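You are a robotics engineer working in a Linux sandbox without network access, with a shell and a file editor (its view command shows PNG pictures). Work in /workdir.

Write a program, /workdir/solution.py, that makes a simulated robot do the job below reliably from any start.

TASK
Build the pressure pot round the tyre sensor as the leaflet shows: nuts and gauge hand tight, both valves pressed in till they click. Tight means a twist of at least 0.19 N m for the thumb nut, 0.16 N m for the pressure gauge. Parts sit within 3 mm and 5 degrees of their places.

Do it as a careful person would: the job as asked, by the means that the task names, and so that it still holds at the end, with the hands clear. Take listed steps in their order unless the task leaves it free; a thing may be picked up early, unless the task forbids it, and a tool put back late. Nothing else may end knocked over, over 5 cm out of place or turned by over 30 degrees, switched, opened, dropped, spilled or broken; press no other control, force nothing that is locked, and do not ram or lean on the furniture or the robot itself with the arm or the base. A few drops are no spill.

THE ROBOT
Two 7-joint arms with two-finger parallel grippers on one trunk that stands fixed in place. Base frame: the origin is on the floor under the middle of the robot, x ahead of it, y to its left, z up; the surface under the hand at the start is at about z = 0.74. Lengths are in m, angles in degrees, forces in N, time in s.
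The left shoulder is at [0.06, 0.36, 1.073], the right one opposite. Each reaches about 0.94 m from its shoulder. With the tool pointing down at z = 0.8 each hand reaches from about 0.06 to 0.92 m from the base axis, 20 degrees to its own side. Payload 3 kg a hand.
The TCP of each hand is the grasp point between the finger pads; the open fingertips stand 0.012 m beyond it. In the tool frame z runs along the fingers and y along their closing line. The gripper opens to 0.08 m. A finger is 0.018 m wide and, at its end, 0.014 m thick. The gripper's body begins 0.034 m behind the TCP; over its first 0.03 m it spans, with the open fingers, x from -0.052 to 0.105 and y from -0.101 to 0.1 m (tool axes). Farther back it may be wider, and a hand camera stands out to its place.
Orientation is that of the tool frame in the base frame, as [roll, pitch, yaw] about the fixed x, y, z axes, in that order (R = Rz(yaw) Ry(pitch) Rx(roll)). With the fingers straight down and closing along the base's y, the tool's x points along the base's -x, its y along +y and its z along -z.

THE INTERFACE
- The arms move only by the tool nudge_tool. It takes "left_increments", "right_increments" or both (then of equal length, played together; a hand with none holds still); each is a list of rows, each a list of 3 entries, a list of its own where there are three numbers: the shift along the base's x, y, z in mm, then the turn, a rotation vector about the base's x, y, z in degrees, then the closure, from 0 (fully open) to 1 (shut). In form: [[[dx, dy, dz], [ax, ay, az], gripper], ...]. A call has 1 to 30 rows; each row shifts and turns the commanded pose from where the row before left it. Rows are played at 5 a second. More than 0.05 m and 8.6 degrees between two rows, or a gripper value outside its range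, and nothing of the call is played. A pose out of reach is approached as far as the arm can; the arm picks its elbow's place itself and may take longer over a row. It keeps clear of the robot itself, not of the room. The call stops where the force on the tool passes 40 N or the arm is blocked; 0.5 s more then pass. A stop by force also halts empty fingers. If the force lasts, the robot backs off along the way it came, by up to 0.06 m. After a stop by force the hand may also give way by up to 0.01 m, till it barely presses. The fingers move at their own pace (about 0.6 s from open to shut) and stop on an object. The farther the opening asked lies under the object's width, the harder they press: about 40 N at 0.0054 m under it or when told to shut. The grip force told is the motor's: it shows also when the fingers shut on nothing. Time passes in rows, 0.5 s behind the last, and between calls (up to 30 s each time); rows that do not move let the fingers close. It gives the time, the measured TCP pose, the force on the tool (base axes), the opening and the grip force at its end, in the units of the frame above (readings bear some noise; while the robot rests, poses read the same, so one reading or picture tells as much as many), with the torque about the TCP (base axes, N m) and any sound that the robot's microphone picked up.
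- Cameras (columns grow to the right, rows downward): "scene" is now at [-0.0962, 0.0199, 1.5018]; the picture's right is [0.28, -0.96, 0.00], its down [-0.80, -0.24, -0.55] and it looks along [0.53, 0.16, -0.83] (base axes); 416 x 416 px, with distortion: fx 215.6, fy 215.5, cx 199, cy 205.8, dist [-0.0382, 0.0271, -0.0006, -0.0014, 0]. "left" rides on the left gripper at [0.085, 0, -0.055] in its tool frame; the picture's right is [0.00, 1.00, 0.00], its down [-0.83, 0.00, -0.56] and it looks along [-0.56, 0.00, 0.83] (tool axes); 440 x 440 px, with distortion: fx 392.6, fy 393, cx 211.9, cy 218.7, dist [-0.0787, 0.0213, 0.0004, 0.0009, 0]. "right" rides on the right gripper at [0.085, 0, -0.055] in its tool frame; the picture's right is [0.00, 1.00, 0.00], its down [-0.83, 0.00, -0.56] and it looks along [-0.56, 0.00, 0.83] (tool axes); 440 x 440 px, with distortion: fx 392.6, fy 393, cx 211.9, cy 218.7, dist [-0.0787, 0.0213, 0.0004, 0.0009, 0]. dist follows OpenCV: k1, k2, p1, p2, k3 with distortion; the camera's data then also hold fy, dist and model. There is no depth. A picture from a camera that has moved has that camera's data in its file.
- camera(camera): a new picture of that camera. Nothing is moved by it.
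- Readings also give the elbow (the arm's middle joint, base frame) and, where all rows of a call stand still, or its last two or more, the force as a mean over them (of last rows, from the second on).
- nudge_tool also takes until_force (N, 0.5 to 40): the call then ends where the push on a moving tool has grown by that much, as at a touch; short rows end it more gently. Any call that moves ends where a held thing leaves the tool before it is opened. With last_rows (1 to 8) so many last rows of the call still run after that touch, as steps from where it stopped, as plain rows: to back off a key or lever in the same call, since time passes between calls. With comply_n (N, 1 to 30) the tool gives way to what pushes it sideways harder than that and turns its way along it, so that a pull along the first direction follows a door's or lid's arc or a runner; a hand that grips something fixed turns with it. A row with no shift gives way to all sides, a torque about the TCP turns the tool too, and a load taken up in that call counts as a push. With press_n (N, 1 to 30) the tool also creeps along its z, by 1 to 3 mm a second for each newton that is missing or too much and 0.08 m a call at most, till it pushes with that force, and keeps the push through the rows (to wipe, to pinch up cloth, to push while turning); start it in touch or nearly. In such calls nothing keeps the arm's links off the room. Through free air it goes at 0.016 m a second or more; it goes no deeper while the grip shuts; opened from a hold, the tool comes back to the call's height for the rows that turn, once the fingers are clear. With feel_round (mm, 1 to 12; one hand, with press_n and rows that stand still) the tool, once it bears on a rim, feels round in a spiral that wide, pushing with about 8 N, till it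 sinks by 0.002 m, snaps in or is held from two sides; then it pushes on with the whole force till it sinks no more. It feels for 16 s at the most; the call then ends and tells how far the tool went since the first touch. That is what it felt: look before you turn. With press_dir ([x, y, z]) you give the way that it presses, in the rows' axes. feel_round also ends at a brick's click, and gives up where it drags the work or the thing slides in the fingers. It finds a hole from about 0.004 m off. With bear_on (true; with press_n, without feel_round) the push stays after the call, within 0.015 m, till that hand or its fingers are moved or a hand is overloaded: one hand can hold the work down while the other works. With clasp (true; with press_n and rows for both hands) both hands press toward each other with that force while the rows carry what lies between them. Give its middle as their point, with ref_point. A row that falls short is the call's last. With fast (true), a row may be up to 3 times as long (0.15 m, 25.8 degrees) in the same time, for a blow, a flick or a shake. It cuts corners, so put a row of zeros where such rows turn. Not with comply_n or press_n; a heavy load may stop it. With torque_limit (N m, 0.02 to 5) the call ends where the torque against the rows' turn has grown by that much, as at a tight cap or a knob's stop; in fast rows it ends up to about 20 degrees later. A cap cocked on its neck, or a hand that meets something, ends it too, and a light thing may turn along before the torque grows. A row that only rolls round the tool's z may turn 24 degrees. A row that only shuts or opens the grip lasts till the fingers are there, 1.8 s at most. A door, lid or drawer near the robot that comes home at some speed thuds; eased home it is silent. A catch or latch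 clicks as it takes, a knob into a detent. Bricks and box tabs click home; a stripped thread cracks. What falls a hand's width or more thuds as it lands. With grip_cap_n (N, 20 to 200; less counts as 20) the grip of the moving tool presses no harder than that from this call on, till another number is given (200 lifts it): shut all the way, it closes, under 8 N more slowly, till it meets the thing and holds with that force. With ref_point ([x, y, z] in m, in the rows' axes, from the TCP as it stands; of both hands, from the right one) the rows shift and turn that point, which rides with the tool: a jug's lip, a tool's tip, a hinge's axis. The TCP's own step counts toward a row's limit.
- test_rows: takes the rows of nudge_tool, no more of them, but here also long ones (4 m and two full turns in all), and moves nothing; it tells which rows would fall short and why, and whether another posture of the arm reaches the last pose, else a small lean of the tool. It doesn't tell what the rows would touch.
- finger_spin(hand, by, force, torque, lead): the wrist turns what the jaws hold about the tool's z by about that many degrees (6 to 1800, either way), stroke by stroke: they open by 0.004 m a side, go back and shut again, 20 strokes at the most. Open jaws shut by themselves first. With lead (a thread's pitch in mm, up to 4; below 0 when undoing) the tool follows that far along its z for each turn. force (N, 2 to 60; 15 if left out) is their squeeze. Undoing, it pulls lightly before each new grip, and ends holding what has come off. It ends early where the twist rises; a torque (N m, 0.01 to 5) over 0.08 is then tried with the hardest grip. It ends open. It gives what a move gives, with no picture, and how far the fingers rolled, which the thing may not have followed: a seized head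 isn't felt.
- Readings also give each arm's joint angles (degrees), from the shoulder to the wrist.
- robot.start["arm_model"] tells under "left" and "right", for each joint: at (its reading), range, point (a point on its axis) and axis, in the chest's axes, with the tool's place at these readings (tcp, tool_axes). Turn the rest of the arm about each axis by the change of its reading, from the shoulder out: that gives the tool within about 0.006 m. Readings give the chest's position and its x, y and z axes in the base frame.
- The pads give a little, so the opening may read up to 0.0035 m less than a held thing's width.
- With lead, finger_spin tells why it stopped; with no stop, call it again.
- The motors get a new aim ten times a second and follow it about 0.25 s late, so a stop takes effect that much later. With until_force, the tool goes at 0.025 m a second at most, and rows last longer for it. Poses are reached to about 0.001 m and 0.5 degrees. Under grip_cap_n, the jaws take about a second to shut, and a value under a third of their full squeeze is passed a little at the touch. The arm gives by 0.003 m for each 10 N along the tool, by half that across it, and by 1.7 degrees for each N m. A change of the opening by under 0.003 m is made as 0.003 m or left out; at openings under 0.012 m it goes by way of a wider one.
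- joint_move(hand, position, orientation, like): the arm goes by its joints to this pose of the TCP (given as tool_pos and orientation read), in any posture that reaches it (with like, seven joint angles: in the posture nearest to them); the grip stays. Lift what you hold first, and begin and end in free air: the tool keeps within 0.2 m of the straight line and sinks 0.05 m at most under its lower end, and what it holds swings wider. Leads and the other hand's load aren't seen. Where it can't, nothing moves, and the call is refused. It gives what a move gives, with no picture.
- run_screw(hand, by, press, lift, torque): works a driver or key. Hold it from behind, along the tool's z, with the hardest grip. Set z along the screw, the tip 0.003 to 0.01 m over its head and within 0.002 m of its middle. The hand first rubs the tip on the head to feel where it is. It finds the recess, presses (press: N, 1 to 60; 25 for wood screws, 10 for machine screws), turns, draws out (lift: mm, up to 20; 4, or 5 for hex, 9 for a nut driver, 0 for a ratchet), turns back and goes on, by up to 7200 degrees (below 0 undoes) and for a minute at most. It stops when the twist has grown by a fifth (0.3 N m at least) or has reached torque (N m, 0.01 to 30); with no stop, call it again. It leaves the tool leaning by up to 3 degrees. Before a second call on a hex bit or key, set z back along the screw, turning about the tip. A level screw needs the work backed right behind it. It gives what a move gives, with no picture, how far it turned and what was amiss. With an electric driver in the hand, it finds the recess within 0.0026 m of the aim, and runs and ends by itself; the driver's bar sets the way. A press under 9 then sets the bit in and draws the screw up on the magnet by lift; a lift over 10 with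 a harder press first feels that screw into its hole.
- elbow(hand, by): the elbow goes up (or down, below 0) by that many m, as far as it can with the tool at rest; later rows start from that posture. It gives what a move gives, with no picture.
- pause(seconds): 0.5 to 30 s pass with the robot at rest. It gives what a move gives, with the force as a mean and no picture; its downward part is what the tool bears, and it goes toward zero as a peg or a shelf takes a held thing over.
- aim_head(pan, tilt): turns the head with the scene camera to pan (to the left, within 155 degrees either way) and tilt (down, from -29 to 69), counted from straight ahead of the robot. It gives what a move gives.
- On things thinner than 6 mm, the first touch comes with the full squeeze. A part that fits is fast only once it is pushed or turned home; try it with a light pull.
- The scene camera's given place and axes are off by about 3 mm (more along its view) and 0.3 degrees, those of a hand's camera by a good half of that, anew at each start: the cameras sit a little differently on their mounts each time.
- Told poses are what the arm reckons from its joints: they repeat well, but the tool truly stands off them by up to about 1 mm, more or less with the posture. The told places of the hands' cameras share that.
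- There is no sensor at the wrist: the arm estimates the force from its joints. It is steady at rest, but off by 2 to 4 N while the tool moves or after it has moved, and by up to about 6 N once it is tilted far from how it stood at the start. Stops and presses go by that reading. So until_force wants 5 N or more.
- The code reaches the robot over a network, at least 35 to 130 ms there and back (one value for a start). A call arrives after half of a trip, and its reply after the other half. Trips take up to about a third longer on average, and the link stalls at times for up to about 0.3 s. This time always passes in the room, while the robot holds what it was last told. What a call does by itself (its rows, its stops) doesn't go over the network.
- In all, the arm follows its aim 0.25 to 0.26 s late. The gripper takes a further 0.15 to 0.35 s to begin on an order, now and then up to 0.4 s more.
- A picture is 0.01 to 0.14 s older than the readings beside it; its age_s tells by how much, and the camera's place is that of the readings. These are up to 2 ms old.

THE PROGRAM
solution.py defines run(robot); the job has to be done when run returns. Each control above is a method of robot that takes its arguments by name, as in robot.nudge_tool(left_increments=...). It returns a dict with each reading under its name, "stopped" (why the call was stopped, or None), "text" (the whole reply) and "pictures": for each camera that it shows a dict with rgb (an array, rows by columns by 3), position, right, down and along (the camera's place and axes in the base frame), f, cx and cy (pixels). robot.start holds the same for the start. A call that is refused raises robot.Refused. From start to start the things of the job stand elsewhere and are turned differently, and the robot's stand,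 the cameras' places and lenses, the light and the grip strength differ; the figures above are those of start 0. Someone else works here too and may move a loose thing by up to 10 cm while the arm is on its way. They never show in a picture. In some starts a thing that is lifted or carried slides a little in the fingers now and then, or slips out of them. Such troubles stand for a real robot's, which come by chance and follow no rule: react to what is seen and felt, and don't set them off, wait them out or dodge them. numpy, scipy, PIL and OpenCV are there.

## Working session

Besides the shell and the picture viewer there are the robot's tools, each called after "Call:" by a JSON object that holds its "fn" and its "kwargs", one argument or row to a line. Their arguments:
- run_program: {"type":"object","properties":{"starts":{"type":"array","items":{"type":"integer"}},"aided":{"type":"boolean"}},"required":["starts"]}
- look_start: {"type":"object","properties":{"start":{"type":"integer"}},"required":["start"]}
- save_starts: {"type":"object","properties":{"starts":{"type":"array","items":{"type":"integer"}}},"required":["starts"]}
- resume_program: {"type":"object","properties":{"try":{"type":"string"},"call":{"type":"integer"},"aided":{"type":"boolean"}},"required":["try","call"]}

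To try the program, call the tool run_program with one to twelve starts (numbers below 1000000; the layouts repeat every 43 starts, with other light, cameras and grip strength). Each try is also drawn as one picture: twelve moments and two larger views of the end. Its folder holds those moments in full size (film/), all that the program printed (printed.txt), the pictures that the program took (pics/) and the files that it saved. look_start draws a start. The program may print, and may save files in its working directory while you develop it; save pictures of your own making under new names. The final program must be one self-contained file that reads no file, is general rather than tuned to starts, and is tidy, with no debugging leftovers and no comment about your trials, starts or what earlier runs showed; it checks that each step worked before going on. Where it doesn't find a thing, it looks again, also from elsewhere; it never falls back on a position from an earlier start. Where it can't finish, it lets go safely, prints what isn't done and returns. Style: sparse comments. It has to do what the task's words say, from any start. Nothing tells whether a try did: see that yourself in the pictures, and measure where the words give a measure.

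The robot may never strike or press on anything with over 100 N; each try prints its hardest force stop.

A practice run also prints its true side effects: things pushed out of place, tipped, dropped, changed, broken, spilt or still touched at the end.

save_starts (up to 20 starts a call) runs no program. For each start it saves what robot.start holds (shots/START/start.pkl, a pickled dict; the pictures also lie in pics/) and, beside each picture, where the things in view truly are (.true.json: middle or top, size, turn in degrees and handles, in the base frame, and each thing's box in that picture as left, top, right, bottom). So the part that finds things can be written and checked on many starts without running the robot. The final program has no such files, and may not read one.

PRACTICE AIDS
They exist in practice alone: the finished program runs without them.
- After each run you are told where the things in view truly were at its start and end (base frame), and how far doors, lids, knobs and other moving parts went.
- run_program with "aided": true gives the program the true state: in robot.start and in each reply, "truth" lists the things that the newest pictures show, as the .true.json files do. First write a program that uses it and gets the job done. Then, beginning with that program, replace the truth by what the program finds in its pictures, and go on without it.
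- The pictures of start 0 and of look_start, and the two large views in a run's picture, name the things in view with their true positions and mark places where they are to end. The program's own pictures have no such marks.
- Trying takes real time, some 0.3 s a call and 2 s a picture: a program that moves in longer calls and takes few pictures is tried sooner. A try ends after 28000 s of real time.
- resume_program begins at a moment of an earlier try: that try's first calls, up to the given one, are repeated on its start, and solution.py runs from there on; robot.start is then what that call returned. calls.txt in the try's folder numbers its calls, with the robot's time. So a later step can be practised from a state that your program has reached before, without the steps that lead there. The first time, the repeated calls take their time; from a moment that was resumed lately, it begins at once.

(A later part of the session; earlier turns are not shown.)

```bash
cd /workdir; wc -l src/*.py dev/*.py
```

```text
   241 src/a_geom.py
    68 src/b_models.py
   157 src/c_vision.py
   296 src/d_detect.py
   232 src/e_arm.py
   226 src/f_plan.py
   117 src/g_find.py
   301 src/h_handle.py
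   394 src/i_job.py
    14 src/j_run.py
    18 dev/a1.py
    17 dev/a2.py
     5 dev/a3.py
    11 dev/a4.py
    11 dev/a5.py
    19 dev/a6.py
     7 dev/a7.py
     9 dev/a8.py
    12 dev/b1.py
    13 dev/b2.py
    14 dev/b3.py
     7 dev/b4.py
    35 dev/ba.py
     9 dev/build.py
    15 dev/cv.py
    17 dev/d1.py
    31 dev/d2.py
    23 dev/d3.py
    35 dev/d4.py
    13 dev/d5.py
    42 dev/data.py
    51 dev/dims.py
   125 dev/e1.py
     7 dev/e2.py
    20 dev/e3.py
    33 dev/e4.py
    28 dev/e5.py
    26 dev/e6.py
   248 dev/e7.py
   236 dev/e8.py
    28 dev/fake.py
    28 dev/hv.py
    24 dev/jq.py
    24 dev/jq2.py
    26 dev/lay.py
    16 dev/lay2.py
    38 dev/lib0.py
     8 dev/mj.py
    15 dev/mont.py
    22 dev/off.py
    16 dev/pv.py
    29 dev/replay.py
     8 dev/res.py
    12 dev/sub.py
     9 dev/t1.py
    23 dev/t2.py
    15 dev/t3.py
     6 dev/t4.py
    14 dev/t5.py
    20 dev/t6.py
    10 dev/t7.py
    13 dev/t8.py
    24 dev/t9.py
    13 dev/tp.py
    11 dev/tr.py
    12 dev/views.py
    26 dev/vw.py
    29 dev/x_collect.py
    70 dev/x_dev.py
     1 dev/x_end.py
     5 dev/x_epi.py
    12 dev/x_fast.py
     2 dev/x_full.py
    31 dev/x_nut.py
     4 dev/x_part.py
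    22 dev/x_press.py
     3 dev/x_res.py
     8 dev/x_strip.py
    20 dev/x_valve.py
    24 dev/x_wash.py
     8 dev/y_touch.py
  3912 total
```

```bash
cd /workdir; cat src/i_job.py
```

```text
# The twists asked for, with a margin for what the wrist can feel, and the turn of each last stroke.
TIGHT = {"nut": 0.19, "gauge": 0.16}
TWIST_MARGINS = {"nut": 0.085, "gauge": 0.06}
STROKES = {"nut": 24, "gauge": 3}


class Fitter(Handler):
    """Brings parts to their seats on the base."""

    @property
    def base(self):
        return self.world.all("base")[0]

    @property
    def fitted(self):
        return [thing for thing in self.world.things if thing.seat is not None]

    def move_base(self, T):
        self.base.T = T
        for thing in self.fitted:
            thing.T = T @ thing.seat

    def sight_base(self, views):
        """Correct the base's pose from these views; tells whether they bear it out."""
        lids = [thing for thing in self.fitted if thing.kind == "lid"]
        middle = pose(MIDDLES["base"])
        shape = placed(self.base.shape + [piece for lid in lids for piece in placed(lid.shape, lid.seat)], inv(middle))
        T, share = fit(views, shape, self.base.T @ middle, [2, 2, 0.4, 0.05, 0.05, 1], (4, 2, 1.2, 0.8),
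                       self.world.bodies([self.base, *lids]), 2.0)
        log("base", r1(share, 2), six(inv(self.base.T) @ T @ inv(middle)))  #D
        borne_out = share > (0.34 if gap(T[:3, 3], self.base.centre) < 2.5 else 0.45)
        if borne_out:
            self.move_base(T @ inv(middle))
        return borne_out

    def over(self, arm, seat, height):
        return shifted(self.base.T @ seat @ inv(arm.hold), height * Z)

    def height(self, arm, seat):
        """How far the held thing is over its seat."""
        return float((arm.tool @ arm.hold)[2, 3] - (self.base.T @ seat)[2, 3])

    def bring(self, thing, seat, entry, drop=0.0):
        """Fetch a thing and hold it lined up just over the height at which it meets the pot."""
        goal = shifted(self.base.T @ seat, drop * Z)
        arm = self.fetch(thing, goal)
        cost = self.rate_spins(arm, thing, goal, arm.grasp, arm.grasp.width + 6, 25)
        seat = seat @ pose(R=SPINS[thing.kind][cost.argmin()])
        if thing.kind in ("nut", "gauge"):
            seat = seat @ pose(R=turn(Z, 280 - arm.chain.roll_room(arm.easiest(self.over(arm, seat, entry)))[0]))
        if thing.kind == "lid":
            T = self.over(arm, seat, entry + 50)
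            aside = shifted(T, -70 * T[:3, 0])
            if np.isfinite(self.strain(arm, aside[None])[0]):
                self.travel(arm, aside)
                self.survey_grip(arm, True)
        self.travel(arm, self.over(arm, seat, entry + 10))
        self.survey_grip(arm, thing.kind != "lid")
        arm.line(self.over(arm, seat, entry + 3))
        self.survey_grip(arm, thing.kind != "lid")
        arm.trim(self.over(arm, seat, entry + 3))
        return arm, seat

    def survey_grip(self, arm, with_base):
        view = arm.picture()
        self.study_grip(arm, view)
        view.covers = view.covers + [(arm.held.shape, view.tool @ arm.hold)]
        if with_base and not self.sight_base([view]):
            raise Trouble("the base is not where it was")
        snap(f"{self.step:02d}_{int(self.link.state['time_s'])}", view, [self.base.body, *[t.body for t in self.fitted], (arm.held.shape, view.tool @ arm.hold)])  #D

    def lower(self, arm, seat, height, force=7, stride=1.5):
        """Lower the held thing straight down to this height or a touch; gives the height that it got to."""
        arm.guarded(shifted(arm.aim, (height - self.height(arm, seat)) * Z), force, stride)
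        log("lower", bool(self.link.state["stopped"]), r1(apply(inv(self.base.T @ seat), (arm.tool @ arm.hold)[:3, 3])), r1(arm.reading("force")))  #D
        return self.height(arm, seat)

    def slide_on(self, arm, seat, entry, height):
        """Get the held thing past its entry and down to this height over its seat."""
        for attempt in range(3):
            if attempt:
                arm.feel_in()
            if self.lower(arm, seat, height) < (entry + height) / 2:
                return
        raise Trouble(f"the {arm.held.kind} does not go in")

    def let_go(self, arm, seat):
        thing = arm.held
        thing.seat = seat
        self.release(arm, arm.grasp.width + 7)
        thing.T = self.base.T @ seat

    def inspect(self, thing):
        """Look how a fitted thing lies; gives its pose against its seat."""
        views = self.two_views(thing)
        self.sight_base(views)
        due, covers = self.base.T @ thing.seat, self.world.bodies([thing])
        found = [refit(thing.kind, shifted(due, lift * Z), views, [1.5, 1.5, 2, 2, 2, 2], covers, (4, 3, 2, 1.2, 0.8)) for lift in (0, 4, 8)]
        thing.T, share = max(found, key=lambda fitted: fitted[1])
        log("inspect", r1(share, 2), six(inv(due) @ thing.T), versus(thing))  #D
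        snap(f"{self.step:02d}_in", views[0], [thing.body, *covers])  #D
        if share < LEAST_EDGES[thing.kind]:
            seat, thing.seat = thing.seat, None
            self.measure(thing)
            thing.seat = seat
        return inv(due) @ thing.T

    def check_seat(self, thing, seat):
        """Make sure that a thing sits in its place; one that only stands proud is pressed down."""
        off = self.inspect(thing)
        if thing.kind in ("seal", "tube", "lid") and np.linalg.norm(off[:2, 3]) < 4 and 1.8 < off[2, 3] < 16:
            self.tamp(thing)
            off = self.inspect(thing)
        turned = np.linalg.norm(rotvec(off[:3, :3])) if thing.kind == "sensor" else angle(off[:3, 2], Z)
        if thing.kind == "washer" and np.linalg.norm(off[:2, 3]) < 3.5 and off[2, 3] > -4:
            off, turned = np.eye(4), 0
        if np.linalg.norm(off[:2, 3]) > 2.8 or abs(off[2, 3]) > 2.2 or turned > 4:
            thing.seat = None
            raise Trouble(f"the {thing.kind} does not sit in its place")
        thing.seat = thing.seat @ off

    def tamp(self, thing):
        """Press on a round thing where it stands highest."""
        top, radius = (LID_PLATE, 45) if thing.kind == "lid" else (SEAL_HEIGHT if thing.kind == "seal" else TUBE_HEIGHT, 52)
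        points = apply(thing.T, [radius * heading(a) + top * Z for a in range(0, 360, 15)])
        level = max(apply(self.base.T @ thing.seat, top * Z)[2] - 1, BOARD_Z + DISC_TOP + 1)
        arm, T = self.fingertip_pose(points[np.argsort(-points[:, 2])[:7]], 0, self.fitted[2:])
        self.travel(arm, shifted(T, 25 * Z))
        arm.grip(0)
        arm.line(shifted(T, 5 * Z))
        arm.guarded(shifted(T, (level + TIP - T[2, 3]) * Z), 9, 1.5)
        arm.line(shifted(T, 30 * Z), 8)
        arm.grip(80)

    def fingertip_pose(self, points, depth, skip):
        """A hand and its pose for pushing down on one of these points with shut fingers."""
        poses = np.array([leaning(point, TIP, lean, roll) for point in points for lean in (0, 10, -10) for roll in range(0, 360, 15)])
        options = [(self.rate(arm, np.array([shifted(T, -depth * Z) for T in poses]), 0, skip) + 200 * (1 + poses[:, 2, 2])
                    + np.linalg.norm(arm.aim[:2, 3] - points[0][:2]) / 300, arm) for arm in self.arms]
        cost, arm = min(options, key=lambda option: option[0].min())
        if not np.isfinite(cost.min()):
            raise Unreachable("there is no way to press there")
        return arm, poses[cost.argmin()]


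class Builder(Fitter):
    """The steps of the leaflet."""

    step = 0

    def put_valve(self, valve, seat):
        arm, seat = self.bring(valve, seat, SOCKET_TOP - seat[2, 3])
        width = 2.5 if self.lower(arm, seat, 3) > 9.5 else 1.5
        for _ in range(2):
            arm.feel_in(width, 13)
            log("depth", r1(self.height(arm, seat)))  #D
            if self.height(arm, seat) < 8:
                return self.let_go(arm, seat)
            width += 1
        raise Trouble(f"the {valve.kind} does not go into its socket")

    def press_home(self, valve, seat):
        """Push a valve that stands in its socket with shut fingers, bringing it upright on the way."""
        length = 2 * MIDDLES[valve.kind]
        top = apply(valve.T, length)
        arm, T = self.fingertip_pose([top], 2, [valve])
        self.travel(arm, shifted(T, 25 * Z))
        view = arm.picture()
        self.sight_base([view])
        T = shifted(T, apply(valve.T, length) - top)
        pivot = pose(2 * Z)
        stance, share = fit([view], placed(valve.shape, inv(pivot)), shifted(valve.T, 5.5 * Z) @ pivot, [0.3, 0.3, 0.8, 4, 4, 0],
                            (6, 4, 2, 1.2, 0.8), [self.base.body], 2)
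        lean = (apply(stance @ inv(pivot), length) - apply(valve.T, length)) * [1, 1, 0]
        log("lean", r1(share, 2), r1(lean), six(inv(valve.T) @ stance @ inv(pivot)))  #D
        snap(f"{self.step:02d}_lean", view, [self.base.body, (valve.shape, stance @ inv(pivot))])  #D
        if share < 0.35:
            valve.seat = None
            raise Gone(f"the {valve.kind} does not stand in its socket")
        arm.grip(0)
        arm.line(shifted(T, lean + 12 * Z))
        arm.trim(shifted(T, lean + 12 * Z))
        heard, slack = len(self.link.sounds), arm.reading("force")[2]
        arm.guarded(shifted(arm.aim, -14 * Z), 6, 1.5)
        log("touch", r1((arm.tool - T)[:3, 3]), r1(arm.reading("force")))  #D
        arm.play(between(arm.aim, shifted(arm.aim, -3 * Z), 1))
        sways = [1.8 * heading(a) for a in range(0, 720, 120)]
        aside = np.zeros(3)
        for _ in range(20):
            push = arm.reading("force")[2] - slack
            if push > 29:
                if not sways:
                    break
                aside = sways.pop()
            drift = (T[:3, 3] + aside - arm.tool[:3, 3]) * [1, 1, 0]
            reply = arm.play(between(arm.aim, shifted(arm.aim, np.clip(0.8 * drift, -2, 2) - np.clip((32 - push) / 3, 0, 2.5) * Z), 1.2))
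            if reply["stopped"] or self.link.sounds[heard:] or arm.tool[2, 3] < T[2, 3] - 4:
                break
        log("push", _, r1(push), len(sways), r1((arm.tool - T)[:3, 3]), r1(arm.reading("force")))  #D
        proud = arm.tool[2, 3] - T[2, 3]
        arm.line(shifted(T, 30 * Z), 8)
        arm.grip(80)
        if not (abs(proud) < 2 or self.link.sounds[heard:] and abs(proud) < 3.5):
            valve.seat = seat if -3.5 < proud < 9 else None
            raise Trouble(f"the {valve.kind} did not click")

    def put_sensor(self, sensor, seat):
        arm, seat = self.bring(sensor, seat, 7, 0.5)
        self.slide_on(arm, seat, 6, 0.8)
        self.let_go(arm, seat)

    def put_ring(self, ring, seat):
        entry = ROD_TOP - seat[2, 3]
        drop = DISC_TOP - PLATE_TOP - 1 if seat[2, 3] < PLATE_TOP + 1 else 0.3
        arm, seat = self.bring(ring, seat, entry, drop)
        near = max(drop, DISC_TOP - seat[2, 3]) + 4
        self.lower(arm, seat, near, 7, 4)
        self.survey_grip(arm, True)
        arm.trim(self.over(arm, seat, near))
        self.lower(arm, seat, drop - 3)
        self.let_go(arm, seat)

    def put_on_rods(self, thing, seat):
        entry = ROD_TOP - seat[2, 3]
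        arm, seat = self.bring(thing, seat, entry, 2 if thing.kind == "lid" else 6)
        self.slide_on(arm, seat, entry, -1 if thing.kind == "lid" else max(2, TIP + 1 - arm.hold[2, 3]))
        self.let_go(arm, seat)

    def screw_on(self, thing, seat):
        self.run_down(self.start_thread(thing, seat), thing)

    def check_thread(self, thing, seat):
        """Make sure that a nut or the gauge is on its thread and all the way down."""
        for attempt in range(2):
            if attempt:
                self.run_down(self.regrip(thing), thing)
            off = self.inspect(thing)
            if np.linalg.norm(off[:2, 3]) > 3 or angle(off[:3, 2], Z) > 8:
                thing.seat = None
                raise Trouble(f"the {thing.kind} is not on its thread")
            thing.seat = shifted(thing.seat, off[2, 3] * Z)
            thing.T = self.base.T @ thing.seat
            if thing.seat[2, 3] < seat[2, 3] + 2.5:
                return
        raise Trouble(f"the {thing.kind} does not come down on its seat")

    def start_thread(self, thing, seat):
        """Set a nut or the gauge on its thread and give it its first turn."""
        entry = (ROD_TOP if thing.kind == "nut" else LID_LEVEL + LID_TOP) - seat[2, 3]
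        arm, seat = self.bring(thing, seat, entry)
        if self.lower(arm, seat, 2) > entry - (4 if thing.kind == "nut" else 0.5):
            arm.feel_in(2.5, 5)
        for _ in range(4):
            if arm.chain.roll_room(arm.joints)[0] < 80:
                break
            if arm.play([arm.aim @ pose(R=turn(Z, 21 * k)) for k in (1, 2, 3)], press_n=5)["stopped"]:
                break
            log("roll", r1(apply(inv(self.base.T @ seat), (arm.tool @ arm.hold)[:3, 3])), r1(arm.reading("force")), r1(arm.opening))  #D
        for _ in range(2):
            before = self.height(arm, seat)
            if not arm.guarded(shifted(arm.aim, 6 * Z), 6, 1.5):
                raise Trouble(f"the {thing.kind} does not take to its thread")
            after = self.height(arm, seat)
            log("pull", r1(before), r1(after), r1(arm.reading("force")))  #D
            arm.play([arm.aim], press_n=2)
            if after < min(before + 2.5, entry - 2):
                break
        thing.seat, thing.T, arm.held = seat, self.base.T @ seat, None
        self.world.things.append(thing)
        return arm

    def regrip(self, thing):
        """Bring open fingers round a thing that is on its thread."""
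        plan = min((self.plan_take(arm, thing, thing.T, HOLDS[thing.kind][0]) for arm in self.arms),
                   key=lambda plan: plan.cost + gap(plan.arm.aim[:3, 3], thing.centre) / 300)
        if not np.isfinite(plan.cost):
            raise Unreachable(f"there is no way to turn the {thing.kind}")
        arm, tool = plan.arm, pose(R=plan.spin) @ plan.hold.tool
        self.travel(arm, ahead(thing.T @ tool, -STANDOFF / 2))
        self.sight_base([arm.picture()])
        arm.grip(plan.hold.gape)
        if arm.guarded(thing.T @ tool, 9):
            self.release(arm, plan.hold.gape)
            raise Trouble(f"the fingers met something on the way to the {thing.kind}")
        arm.trim(thing.T @ tool, 0.5, 2)
        return arm

    def run_down(self, arm, thing):
        """Turn the thing between the fingers until it meets its seat."""
        for _ in range(4):
            reply = self.link.call("finger_spin", hand=arm.name, by=1800, lead=1.0, force=30, torque=TIGHT[thing.kind] + 0.05)
            arm.aim, arm.closure = arm.tool, 1 - arm.opening / 80
            log("spin", r1(apply(inv(thing.T), arm.tool[:3, 3])), r1(arm.reading("force")), news(reply))  #D
            if reply["stopped"]:
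                break
        self.release(arm, min(arm.opening + 4, 80))
        if "torque" not in (reply["stopped"] or ""):
            raise Trouble(f"the {thing.kind} does not run down to a stop: {reply['stopped']}")

    def tighten(self, thing, seat):
        """Turn on with the hardest grip; the twist on the thing is what the wrist's reading loses as the jaws open."""
        arm, kind, twists = self.regrip(thing), thing.kind, []
        gape = HOLDS[kind][0].gape - 6
        while len(twists) < 8 and max(twists, default=0) < TIGHT[kind] + TWIST_MARGINS[kind]:
            if arm.chain.roll_room(arm.joints)[0] < 50:
                arm.follow([arm.aim @ pose(R=turn(Z, -20 * k)) for k in range(1, 7)])
            arm.grip(0, grip_cap_n=200)
            if not HOLDS[kind][0].fits(arm.opening):
                break
            rolled = [arm.aim @ pose(R=turn(Z, STROKES[kind] * min(k, 6) / 6)) for k in range(1, 9)]
            arm.play(rolled)
            held = arm.reading("torque")[2]
            arm.grip(gape)
            twists.append(held - arm.reading("torque")[2])
            log("wring", r1(twists[-1], 3), r1(held, 3), r1(arm.reading("force")), versus(thing))  #D
        self.release(arm, gape)
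        if max(twists, default=0) < TIGHT[kind] + TWIST_MARGINS[kind] / 3:
            self.check_thread(thing, seat)
            raise Trouble(f"the {kind} has not come tight")
        print(f"{kind}: tightened with {max(twists):.2f} N m")

    def steps(self):
        """Each part in turn with its place on the base, how it is put there and how that is finished and checked."""
        top, screwing = LID_LEVEL + LID_PLATE, (self.check_thread, self.tighten)
        return [*[(kind, place - VALVE_STEM * Z, self.put_valve, self.press_home) for kind, place in SOCKETS.items()],
                ("sensor", (-6, 0, DISC_TOP), self.put_sensor, self.check_seat),
                ("seal", PLATE_TOP * Z, self.put_ring, self.check_seat),
                ("tube", (PLATE_TOP + SEAL_HEIGHT) * Z, self.put_ring, self.check_seat),
                ("seal", (LID_LEVEL - SEAL_HEIGHT) * Z, self.put_ring, self.check_seat),
                ("lid", LID_LEVEL * Z, self.put_on_rods, self.check_seat),
                *[("washer", rod + top * Z, self.put_on_rods, self.check_seat) for rod in RODS],
                *[("nut", rod + (top + WASHER_HEIGHT) * Z, self.screw_on, finish) for finish in screwing for rod in RODS],
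                *[("gauge", (LID_LEVEL + LID_TOP - GAUGE_STEM) * Z, self.screw_on, finish) for finish in screwing]]

    def build(self):
        for kind, place, put, finish in self.steps()[self.step:]:
            log("STEP", self.step, kind)  #D
            keep(self, "step")  #D
            there = [thing for thing in self.fitted if thing.kind == kind and np.linalg.norm(thing.seat[:3, 3] - place) < 20]
            self.see_through(there[0] if there else self.loose(kind), pose(place), put, finish)
            self.step += 1

    def withdraw(self):
        """Put down whatever is held and take the hands away."""
        for arm in self.arms:
            with contextlib.suppress(Trouble):
                arm.aim = arm.tool
                self.lift_clear(arm)
                if arm.held:
                    self.put_away(arm)
        for arm in self.arms:
            with contextlib.suppress(Trouble):
                self.park(arm)

    def see_through(self, thing, seat, put, finish):
        for attempt in range(8):
            try:
                if attempt:
                    self.recover(thing, seat)
                if thing.seat is None:
                    put(thing, seat)
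                return finish(thing, seat)
            except Trouble as trouble:
                print(f"{thing.kind}: {trouble}")
                log("TROUBLE", where(trouble))  #D
        raise Trouble(f"the {thing.kind} could not be fitted")

    def recover(self, thing, seat):
        """Get the hands clear and find out how things stand; what was lost right over its seat is first sought there."""
        lost = False
        for arm in self.arms:
            arm.aim, arm.mishaps = arm.tool, arm.mishaps + 1
            if arm.held and not arm.grasp.fits(arm.opening):
                self.release(arm, min(arm.opening + 8, 80))
                lost = True
            with contextlib.suppress(Unreachable):
                self.lift_clear(arm)
        if lost and gap(thing.T[:3, 3], (self.base.T @ seat)[:3, 3]) < 4:
            thing.seat, thing.T = seat, self.base.T @ seat
        elif lost:
            thing.T = resting(thing.kind, np.eye(3), thing.centre, self.world)
            self.find_again(thing)
        self.check_base()

    def lift_clear(self, arm):
        lowest = min(arm.aim[2, 3], (arm.aim @ arm.hold)[2, 3] if arm.held else np.inf)
        if lowest < BOARD_Z + ROD_TOP + 30:
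            arm.line(shifted(arm.aim, (BOARD_Z + ROD_TOP + 30 - lowest) * Z), 8)

    def check_base(self):
        arm = next((arm for arm in self.arms if arm.held), None)
        if not self.sight_base(self.two_views(self.base, arm)):
            self.measure(self.base, arm)
            self.move_base(self.base.T)
```

```bash
cd /workdir; cat src/h_handle.py src/g_find.py
```

```text
class Hold:
    """A way to grip a thing: the tool's pose in the thing's frame, and the jaws' width on it and before."""

    def __init__(self, tool, width, play, cost=0.0, squeeze=200, skims=False):
        self.tool, self.width, self.gape, self.cost = tool, width, width + play, cost
        self.squeeze, self.skims = squeeze, skims

    def fits(self, opening):
        return self.width - 4.5 < opening < self.width + 2


def leaning(point, depth, lean=0.0, roll=0.0):
    """The tool leaning about its closing line, with the point this deep between the pads."""
    return ahead(pose(point, turn(Z, roll) @ turn(Y, lean) @ DOWN), -depth)


def side_holds(height, width, leans, depths, cost=0.0):
    return [Hold(leaning(height * Z, depth, lean), width, play, cost + min(abs(lean), 90) / 45 + depth / 8 + (14 - play) / 6)
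            for lean in leans for depth in depths for play in (14, 6)]


def end_holds(length):
    across = np.array([Y, Z, X]).T
    return [Hold(ahead(pose(length / 2 * Z, across @ turn(Z, roll)), -depth), length, 10, depth / 3) for roll in (0, 180) for depth in (8, 10.5)]


def wall_holds(radius, height, width):
    return [Hold(leaning([0, radius, height], TIP, roll=roll), width, 12) for roll in (0, 180)]


VALVE_LEANS = (0, 20, -20, 50, 57, 63, 69, 76, 90, -50)
ODD_LEANS = (-65, -90, 110, -110, 135, -135, 155, -155, 180)
HOLDS = {
    "safety valve": side_holds(30, 19.7, VALVE_LEANS, (4, 7.5)) + side_holds(35, 19.7, (57, 63, 69, 76), (7.5,), 0.3),
    "filler valve": side_holds(23.5, 17.6, VALVE_LEANS, (4, 7.5)) + side_holds(27, 17.6, (57, 63, 69), (8.5,), 0.5)
    + side_holds(40.5, 7.2, (63, 69, 76), (7.5,), 3),
    "sensor": [Hold(leaning([x, 0, 7], TIP, lean, roll), 66.2, 13, abs(lean) / 20 + abs(x) / 5)
               for x in (0, 4, 6, 7.5) for lean in (0, 12, -12) for roll in (0, 180)],
    "seal": wall_holds(52.35, 1.5, 8.1),
    "tube": wall_holds(51.45, TUBE_HEIGHT - 13, 6.1),
    "lid": [Hold(leaning([0, 0, LID_PLATE + 4], TIP, roll=roll), 32, 16) for roll in range(0, 120, 15)],
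    "washer": [Hold(leaning([0, 0, -4.5], TIP), 17.6, 10, squeeze=20), Hold(leaning([0, 0, 0.6], TIP), 17.6, 10, 3, 20, skims=True)],
    "nut": [Hold(leaning([0, 0, 5], TIP), 25.2, play, (14 - play) / 6) for play in (14, 6)],
    "gauge": [Hold(leaning([0, 0, 23], TIP), 50.4, 16)],
}
# Holds that only serve to put a thing down again in a better way.
LOOSE_HOLDS = {
    "safety valve": side_holds(28, 19.7, ODD_LEANS, (4, 7.5)) + side_holds(17, 15.7, (-90, 90), (7.5,))
    + side_holds(0, 6.8, (-90, 90), (8.5,)) + end_holds(37.7),
    "filler valve": side_holds(21, 17.6, ODD_LEANS, (4, 7.5)) + side_holds(13, 17.6, (-90, 90), (7.5,))
    + side_holds(41, 7.2, (-90, 90), (7.5,)) + end_holds(47.7),
    "nut": side_holds(10, 25.2, [s * a for a in (12, 24, 36, 48, 62, 75, 90, 110, 130, 155, 180) for s in (1, -1)], (3, 6.5)),
    "gauge": side_holds(30, 50.4, (-90, -65, -50, -25, 25, 50, 65, 90), (2,)),
    "sensor": [Hold(leaning([0, y, 5], TIP, roll=roll), 29.2, 10, 1) for y in (-20, 20) for roll in (90, 270)],
}
SPINS = {kind: [turn(Z, a) for a in range(0, 360, step)]
         for kind, step in (dict.fromkeys(SHAPES, 15) | {"sensor": 360, "lid": 120, "seal": 6, "tube": 6}).items()}


def levelled(thing):
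    """A round thing's pose, spun about its axis so that its y lies level."""
    axis = thing.T[:3, 2]
    if len(SPINS[thing.kind]) < 4 or angle(axis, Z) < 3:
        return thing.T
    y = unit(np.cross(Z, axis + 1e-6 * X))
    return pose(thing.T[:3, 3], np.array([np.cross(y, axis), y, axis]).T)


def standing(kind, R, spot):
    """The pose of a thing that touches the surface at this spot in this attitude."""
    low = (np.vstack([apply(piece.at, piece.corners) for piece in SHAPES[kind]]) @ R.T)[:, 2].min()
    return pose(spot - (R @ MIDDLES[kind]) * [1, 1, 0] - low * Z, R)


class Plan:
    """Which hand takes a thing in which hold, turned how far about the thing's axis."""

    def __init__(self, cost=np.inf, arm=None, hold=None, spin=np.eye(3)):
        self.cost, self.arm, self.hold, self.spin = cost, arm, hold, spin


class Handler(Finder):
    """Picks things up and puts them down."""

    def holder(self, thing):
        return next((arm for arm in self.arms if arm.held is thing), None)

    def rate_spins(self, arm, thing, T, hold, opening, rise=0.0):
        """For each turn of a thing about its axis, the cost of holding it at this pose."""
        poses = np.array([T @ pose(R=R) @ hold.tool for R in SPINS[thing.kind]])
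        return self.rate(arm, poses, opening, [thing], rise) + (abs(poses[:, 2, 1]) * 12) ** 2 / 3

    def plan_take(self, arm, thing, T, hold):
        cost = self.rate_spins(arm, thing, T, hold, hold.gape)
        return Plan(cost.min() + hold.cost, arm, hold, SPINS[thing.kind][cost.argmin()])

    def plan_askew(self, thing, holds):
        """Grips a little off the thing's axes, for where the true ones have no room."""
        axis, plans = thing.T[:3, 2], []
        level = swing(axis, axis * [1, 1, 0]) if abs(axis[2]) < 0.35 else np.eye(3)
        for skew, spin in itertools.product((0, 10, -10), (0, 5, 10)):
            T = pose(thing.centre, turn(Z, skew) @ level) @ pose(-thing.centre) @ thing.T @ pose(R=turn(Z, spin))
            for plan in (self.plan_take(arm, thing, T, hold) for hold in holds for arm in self.arms):
                hold = copy.copy(plan.hold)
                hold.tool = inv(thing.T) @ T @ pose(R=plan.spin) @ hold.tool
                plans.append(Plan(plan.cost + abs(skew) / 10, plan.arm, hold))
        return plans

    def endings(self, thing, goal):
        """The hands and holds with which a thing can be put at a pose, cheapest first."""
        plans = [Plan(self.rate_spins(arm, thing, goal, hold, hold.width + 6, 25).min(), arm, hold)
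                 for hold in HOLDS[thing.kind] for arm in self.arms]
        return sorted((plan for plan in plans if np.isfinite(plan.cost)), key=lambda plan: plan.cost + plan.hold.cost)

    def plan(self, thing, T, endings):
        """The cheapest way to take a thing from a pose to one of these endings in one grip."""
        best = Plan()
        for end in endings:
            rest = end.cost + bool(thing.views and thing.views[0].arm is not end.arm) - end.arm.side * T[1, 3] / 400 + 1.5
            if rest + end.hold.cost < best.cost:
                plan = self.plan_take(end.arm, thing, T, end.hold)
                plan.cost += rest
                best = min(best, plan, key=lambda plan: plan.cost)
        return best

    def free_spots(self, thing):
        """Roomy places on the board, and on the lid once it is on."""
        world = self.world
        grid = apply(world.board, np.mgrid[-125:126:25, -350:351:25, :1].reshape(3, -1).T)
        bodies = [(BOARD[1:], world.board), (LEAFLET, world.leaflet)] + [other.body for other in world.things if other is not thing]
        room = np.minimum(distance(grid + 6 * Z, bodies), distance(grid + 60 * Z, bodies)) - RADII[thing.kind]
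        merit = np.minimum(room, 70) - 0.12 * np.linalg.norm(grid[:, :2] - [480, 0], axis=1)
        spots = []
        for k in np.argsort(-merit):
            if room[k] > 12 and len(spots) < 3 and gap(grid[k], thing.centre) > 30 and all(gap(grid[k], spot) > 110 for spot in spots):
                spots.append(grid[k])
        lids = [lid for lid in world.all("lid") if lid.seat is not None and thing.kind == "nut"]
        return spots + [apply(lid.T, 38 * heading(a) + LID_PLATE * Z) for lid in lids for a in (60, 180, 300)]

    def plan_stand(self, valve, takes, T, onward):
        """The cheapest of these grips for standing a valve in its holder, and its pose there."""
        best, final = Plan(), None
        for take in takes:
            if take.cost + onward < best.cost:
                total = take.cost + onward + self.rate_spins(take.arm, valve, T, take.hold, take.hold.width + 6, 25)
                if total.min() < best.cost:
                    best, final = Plan(total.min(), take.arm, take.hold, take.spin), T @ pose(R=SPINS[valve.kind][total.argmin()])
        return best, final

    def plan_restage(self, thing, takes, endings=None):
        """The cheapest of these grips for laying a thing down where it can be taken for its goal, and its pose at letting go."""
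        kind = thing.kind
        lying, drop = "valve" in kind, 6 if kind == "washer" else 0
        tips = (0, 12, -12, 24, -24) if lying or kind == "nut" else (0,)
        options = [(yaw, side, tip) for yaw in range(0, 360, 30) for side in ((90, -90) if lying else (0,)) for tip in tips]
        takes, onward = sorted(takes, key=lambda take: take.cost)[:30], {}
        best, final, stands, from_upright = Plan(), None, [], np.inf
        if lying and endings:
            upright = self.world.board @ HOLDERS[kind].at @ pose((HOLDER_TOP - VALVE_STEM) * Z)
            stands, from_upright = self.endings(thing, upright), self.plan(thing, upright, endings).cost + 1
            best, final = self.plan_stand(thing, takes, upright, from_upright)
        for number, spot in enumerate(self.free_spots(thing)):
            poses = np.array([standing(kind, turn(Z, yaw) @ turn(Y, side + tip), spot + drop * Z) for yaw, side, tip in options])
            for take in takes:
                if not take.cost + 1 < best.cost:
                    break
                total = take.cost + number / 3 + self.rate(take.arm, poses @ take.hold.tool, take.hold.width + 6, [thing], 25)
                total += np.array([abs(tip) * (0.6 if spot[2] > BOARD_Z + 5 else 0.15) for _, _, tip in options])
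                for k in np.argsort(total)[:6]:
                    if not total[k] + 1 < best.cost:
                        break
                    yaw, side, _ = options[k]
                    key = number, (yaw + side) % 360 if lying or kind in ("sensor", "lid") else 0
                    if key not in onward:
                        laid = standing(kind, turn(Z, yaw) @ turn(Y, side), spot)
                        onward[key] = 1 if endings is None else self.plan(thing, laid, endings).cost
                        if onward[key] > from_upright + 4:
                            onward[key] = min(onward[key], from_upright + self.plan(thing, laid, stands).cost)
                    if total[k] + onward[key] < best.cost:
                        best, final = Plan(total[k] + onward[key], take.arm, take.hold, take.spin), poses[k]
        return best, final

    def fetch(self, thing, goal):
        """Get the thing into a hand so that it can be put at its goal."""
        endings = self.endings(thing, goal)
        if not endings:
            raise Unreachable(f"there is no room for a hand at the place of the {thing.kind}")
        for attempt in range(9):
            arm = self.holder(thing)
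            if arm and any(end.arm is arm and end.hold is arm.grasp for end in endings) and arm.mishaps < 2:
                return arm
            if arm:
                self.put_away(arm, endings)
            try:
                self.pick_up(thing, endings, attempt)
            except Gone as gone:
                print(gone)
                self.find_again(thing)
        raise Trouble(f"the {thing.kind} could not be picked up")

    def pick_up(self, thing, endings, impatience):
        """Take a thing for one of these endings, or else lay it down again in a better way."""
        self.measure(thing, self.plan(thing, levelled(thing), endings).arm)
        thing.T = levelled(thing)
        plan = self.plan(thing, thing.T, endings)
        if plan.cost > 9:
            holds = HOLDS[thing.kind] + LOOSE_HOLDS.get(thing.kind, [])
            takes = [self.plan_take(arm, thing, thing.T, hold) for hold in holds for arm in self.arms]
            detour, final = self.plan_restage(thing, takes, endings)
            if not plan.arm and not detour.arm:
                takes += self.plan_askew(thing, holds)
                detour, final = self.plan_restage(thing, takes, endings)
            if not plan.arm and not detour.arm:
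                detour, final = self.plan_restage(thing, takes)
            log("restage", r1(plan.cost), r1(detour.cost), six(thing.T))  #D
            if detour.cost + impatience < plan.cost:
                self.take(thing, detour)
                return self.set_down(detour.arm, final)
        if not plan.arm:
            raise Unreachable(f"there is no way to grip the {thing.kind}")
        self.take(thing, plan)
        log("fetched", plan.arm.name, r1(plan.cost), "open", r1(plan.arm.opening), six(plan.hold.tool))  #D

    def put_away(self, arm, endings=None):
        for aims in (endings, None):
            _, final = self.plan_restage(arm.held, [Plan(0, arm, arm.grasp)], aims)
            if final is not None:
                return self.set_down(arm, final)
        raise Unreachable(f"there is no place to put the {arm.held.kind} down")

    def set_down(self, arm, T):
        bore = VALVE_STEM if "valve" in arm.held.kind and T[2, 2] > 0.9 else 0
        self.travel(arm, shifted(T @ inv(arm.hold), (20 + bore / 2) * Z))
        self.study_grip(arm, arm.picture())
        goal = T @ inv(arm.hold)
        arm.line(shifted(goal, (6 + bore) * Z))
        if bore:
            arm.trim(shifted(goal, (3 + bore) * Z))
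        if arm.guarded(shifted(arm.aim, (goal[2, 3] - 1.5 - arm.aim[2, 3]) * Z), 5, 1.5) and bore and arm.tool[2, 3] > goal[2, 3] + 5:
            arm.feel_in()
        self.release(arm, arm.grasp.gape)

    def take(self, thing, plan):
        arm, hold = plan.arm, plan.hold
        thing.T = thing.T @ pose(R=plan.spin)
        if arm.closure:
            arm.grip(80)
        self.travel(arm, ahead(thing.T @ hold.tool, -STANDOFF))
        self.confirm(thing, arm.picture())
        goal = thing.T @ hold.tool
        arm.grip(hold.gape)
        arm.line(ahead(goal, -STANDOFF + 8))
        if not (arm.guarded(ahead(goal, -4), 9) or arm.guarded(goal, 9, 1.2)):
            arm.trim(goal, 0.5, 2)
        elif np.linalg.norm(arm.tool[:3, 3] - goal[:3, 3]) < 2.5:
            arm.play([ahead(arm.aim, -1)])
        else:
            self.release(arm, hold.gape)
            raise Gone(f"the fingers met something on the way to the {thing.kind}")
        if hold.skims and arm.guarded(ahead(arm.aim, 5), 5, 1):
            goal = ahead(goal, (inv(goal) @ arm.tool)[2, 3] - 0.6)
        miss = (inv(arm.tool) @ goal)[:3, 3]
        arm.grip(0, grip_cap_n=hold.squeeze)
        if not hold.fits(arm.opening):
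            self.release(arm, hold.gape)
            raise Gone(f"the fingers did not close on the {thing.kind}")
        self.world.things.remove(thing)
        arm.held, arm.hold, arm.grasp, arm.mishaps = thing, pose(miss * [1, 0, 1]) @ inv(hold.tool), hold, 0
        arm.line(shifted(arm.aim, 30 * Z), 8)

    def release(self, arm, opening):
        """Let go and draw the hand back along its fingers."""
        thing, arm.held = arm.held, None
        if thing:
            thing.T, thing.views = arm.tool @ arm.hold, []
            self.world.things.append(thing)
        if arm.tool[2, 3] > arm.aim[2, 3] + 0.8:
            arm.play([pose(arm.tool[:3, 3], arm.aim[:3, :3])])
        arm.grip(opening)
        arm.line(ahead(arm.aim, -14), 7)
        arm.line(ahead(arm.aim, 14 - STANDOFF))
        arm.grip(80, grip_cap_n=200)

    def study_grip(self, arm, view):
        """Measure how the thing really lies between the pads, allowing for a slide."""
        local, kind = view.from_tool(), arm.held.kind
        pinch = pose((0, 0, 6))
        shape = placed(SHAPES[kind], inv(pinch) @ arm.hold)
        spread = [1, 0.3, 1, 6 if kind == "washer" else 0.7, 3, 0.7]

        def settle(start):
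            return fit([local], shape, start, spread, (6, 4, 2, 1.2, 0.8), spacing=2.5)

        T, share = settle(pinch)
        if share < 0.6:
            down = -view.tool[2, :3] * [1, 0, 1]
            slides = [pose(R=turn(Y, a)) for a in (-25, -15, -7, 7, 15, 25)] + [pose(d * down) for d in (-4, 4, 8)]
            slid = settle(max((settle(pinch @ slide) for slide in slides), key=lambda found: found[1])[0])
            T, share = slid if slid[1] > share + 0.08 else (T, share)
        arm.hold = T @ inv(pinch) @ arm.hold
        log("grip", r1(share, 2), six(T @ inv(pinch)), r1(arm.opening))  #D
# The parts in the order in which they are told apart, and how many there are.
COUNTS = {"base": 1, "seal": 2, "tube": 1, "lid": 1, "gauge": 1, "sensor": 1, "safety valve": 1, "filler valve": 1,
          "washer": 3, "nut": 3}
LEAST_EDGES = dict.fromkeys(COUNTS, 0.42) | {"tube": 0.3}
NEAR_SWEEP = [(-90, -370), (70, -370), (70, -140), (-90, -140), (-90, 90), (70, 90), (70, 310), (-90, 310)]
FAR_SWEEP = [(-150, 440), (120, 460), (170, 200), (-170, 200), (-170, -30), (170, -30), (170, -260), (-170, -260),
             (-150, -480), (120, -480)]


class Gone(Trouble):
    """A thing is not where it was last seen."""


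class Finder(Mover):
    """Keeps the picture of the world true."""

    def survey(self):
        world = self.world
        for arm in self.arms:
            self.park(arm)
        for pan, tilt in ((8, 50), (0, 58), (22, 45), (-10, 45)):
            self.link.call("aim_head", pan=pan, tilt=tilt)
            world.board, world.leaflet, score = find_furniture(View(self.link.call("camera", camera="scene")["pictures"]["scene"]))
            if score > 0.4:
                break
        else:
            raise Trouble("the parts board and the leaflet were not found")
        views = self.sweep(NEAR_SWEEP)
        for arm in self.arms:
            self.calibrate(arm, [view for view in views if view.arm is arm])
        board = refine_board(views, world.board)
        world.leaflet = refine_leaflet(views, board @ inv(world.board) @ world.leaflet)
        world.board, world.brink = board, find_brink(views, board)
        if not self.take_stock(views):
            self.take_stock(views + self.sweep(FAR_SWEEP))

    def sweep(self, places):
        views = []
        for x, y in places:
            try:
                views.append(self.look(apply(self.world.board, [x, y, 0]), 330, self.arms[y > 0]))
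            except Unreachable:
                continue
        return views

    def calibrate(self, arm, views):
        mount, share = max((find_mount(view) for view in views), key=lambda found: found[1], default=(None, 0))
        if share < 0.6:
            raise Trouble(f"the {arm.name} camera does not show its fingers")
        arm.mount, arm.tint = mount, np.median([board_tint(view, self.world.board) for view in views], 0)
        for view in views:
            view.camera = view.tool @ mount

    def take_stock(self, views):
        """Look for the parts that have not been found yet; tells whether none is missing."""
        world = self.world
        for kind, count in COUNTS.items():
            wanted = count - len(world.all(kind))
            if wanted:
                least = 0.62 if kind in ("washer", "gauge") else 0.4
                world.things += [Thing(kind, T) for score, T in search(kind, views, world, count=wanted) if score > least]
        return len(world.things) == sum(COUNTS.values())

    def loose(self, kind):
        for _ in range(3):
            for thing in self.world.all(kind):
                if thing.seat is None:
                    return thing
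            self.take_stock(self.sweep(NEAR_SWEEP + FAR_SWEEP))
        raise Trouble(f"no {kind} was found")

    def two_views(self, thing, arm=None):
        reach = 135 + 0.9 * RADII[thing.kind]
        first = self.look(thing.centre, reach, arm, skip=[thing])
        return [first, self.look(thing.centre, reach, first.arm, [first], [thing])]

    def measure(self, thing, arm=None):
        """Fix a thing's pose from close by, going after it if it has been moved."""
        for attempt in range(4):
            views = self.two_views(thing, arm)
            T, colour, edges = locate(thing.kind, views, thing.T, self.world, [thing], 25)
            log("measure", thing.kind, r1(colour, 2), r1(edges, 2), six(T))  #D
            if edges > LEAST_EDGES[thing.kind] and (colour > 0.45 or edges > 0.55 and (colour > 0.3 or thing.kind in SHINY)):
                thing.T, thing.views = self.bedded(T) if thing.kind == "washer" else T, views
                log("versus", versus(thing))  #D
                return
            self.find_again(thing, attempt)
            arm = None
        raise Trouble(f"the {thing.kind} could not be made out")

    def bedded(self, T):
        """A washer's pose, raised to the peg or the surface under it."""
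        pegs = [peg[2] for peg in apply(self.world.board, PEGS) if gap(peg, T[:3, 3]) < 5 and T[2, 3] > peg[2] - 4.5]
        return raised(T, pegs[0] - 0.3 if pegs else self.world.ground(T[:3, 3]))

    def find_again(self, thing, effort=0):
        place = np.array([*thing.centre[:2], BOARD_Z])
        for step in range(min(effort, 2), 3):
            views = self.sweep((NEAR_SWEEP, NEAR_SWEEP + FAR_SWEEP)[step - 1]) if step else [self.look(place, 350, skip=[thing])]
            found = search(thing.kind, views, self.world, [thing])
            if found and found[0][0] > (0.5 if step < 2 else 0.4):
                thing.T, thing.views = found[0][1], []
                return
        raise Trouble(f"the {thing.kind} is nowhere to be seen")

    def confirm(self, thing, view):
        """Check with a newer view that a measured thing has not stirred, and sharpen its pose."""
        free, covers = vacant(view, thing.kind, self.world, [thing]), self.world.bodies([thing])
        score, there = Window(view, thing.kind, thing.centre, free, 6).best(thing.T)
        edges = refit(thing.kind, thing.T, [view], [0.7] * 6, covers, (3, 2, 1.2, 0.8))[1]
        log("confirm", r1(score, 2), r1(gap(there[:3, 3], thing.T[:3, 3])), r1(edges, 2))  #D
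        if edges < (0.33 if thing.kind == "washer" else 0.45) and (score < 0.4 or gap(there[:3, 3], thing.T[:3, 3]) > 3.5):
            raise Gone(f"the {thing.kind} has been moved")
        tilt = min(TILTS.get(thing.kind, 0.3), 3)
        thing.views = thing.views + [view]
        T, _ = refit(thing.kind, thing.T, thing.views, [1, 1, 1, tilt, tilt, 2], covers, (2, 1.2, 0.8))
        thing.T = self.bedded(T) if thing.kind == "washer" else T
```

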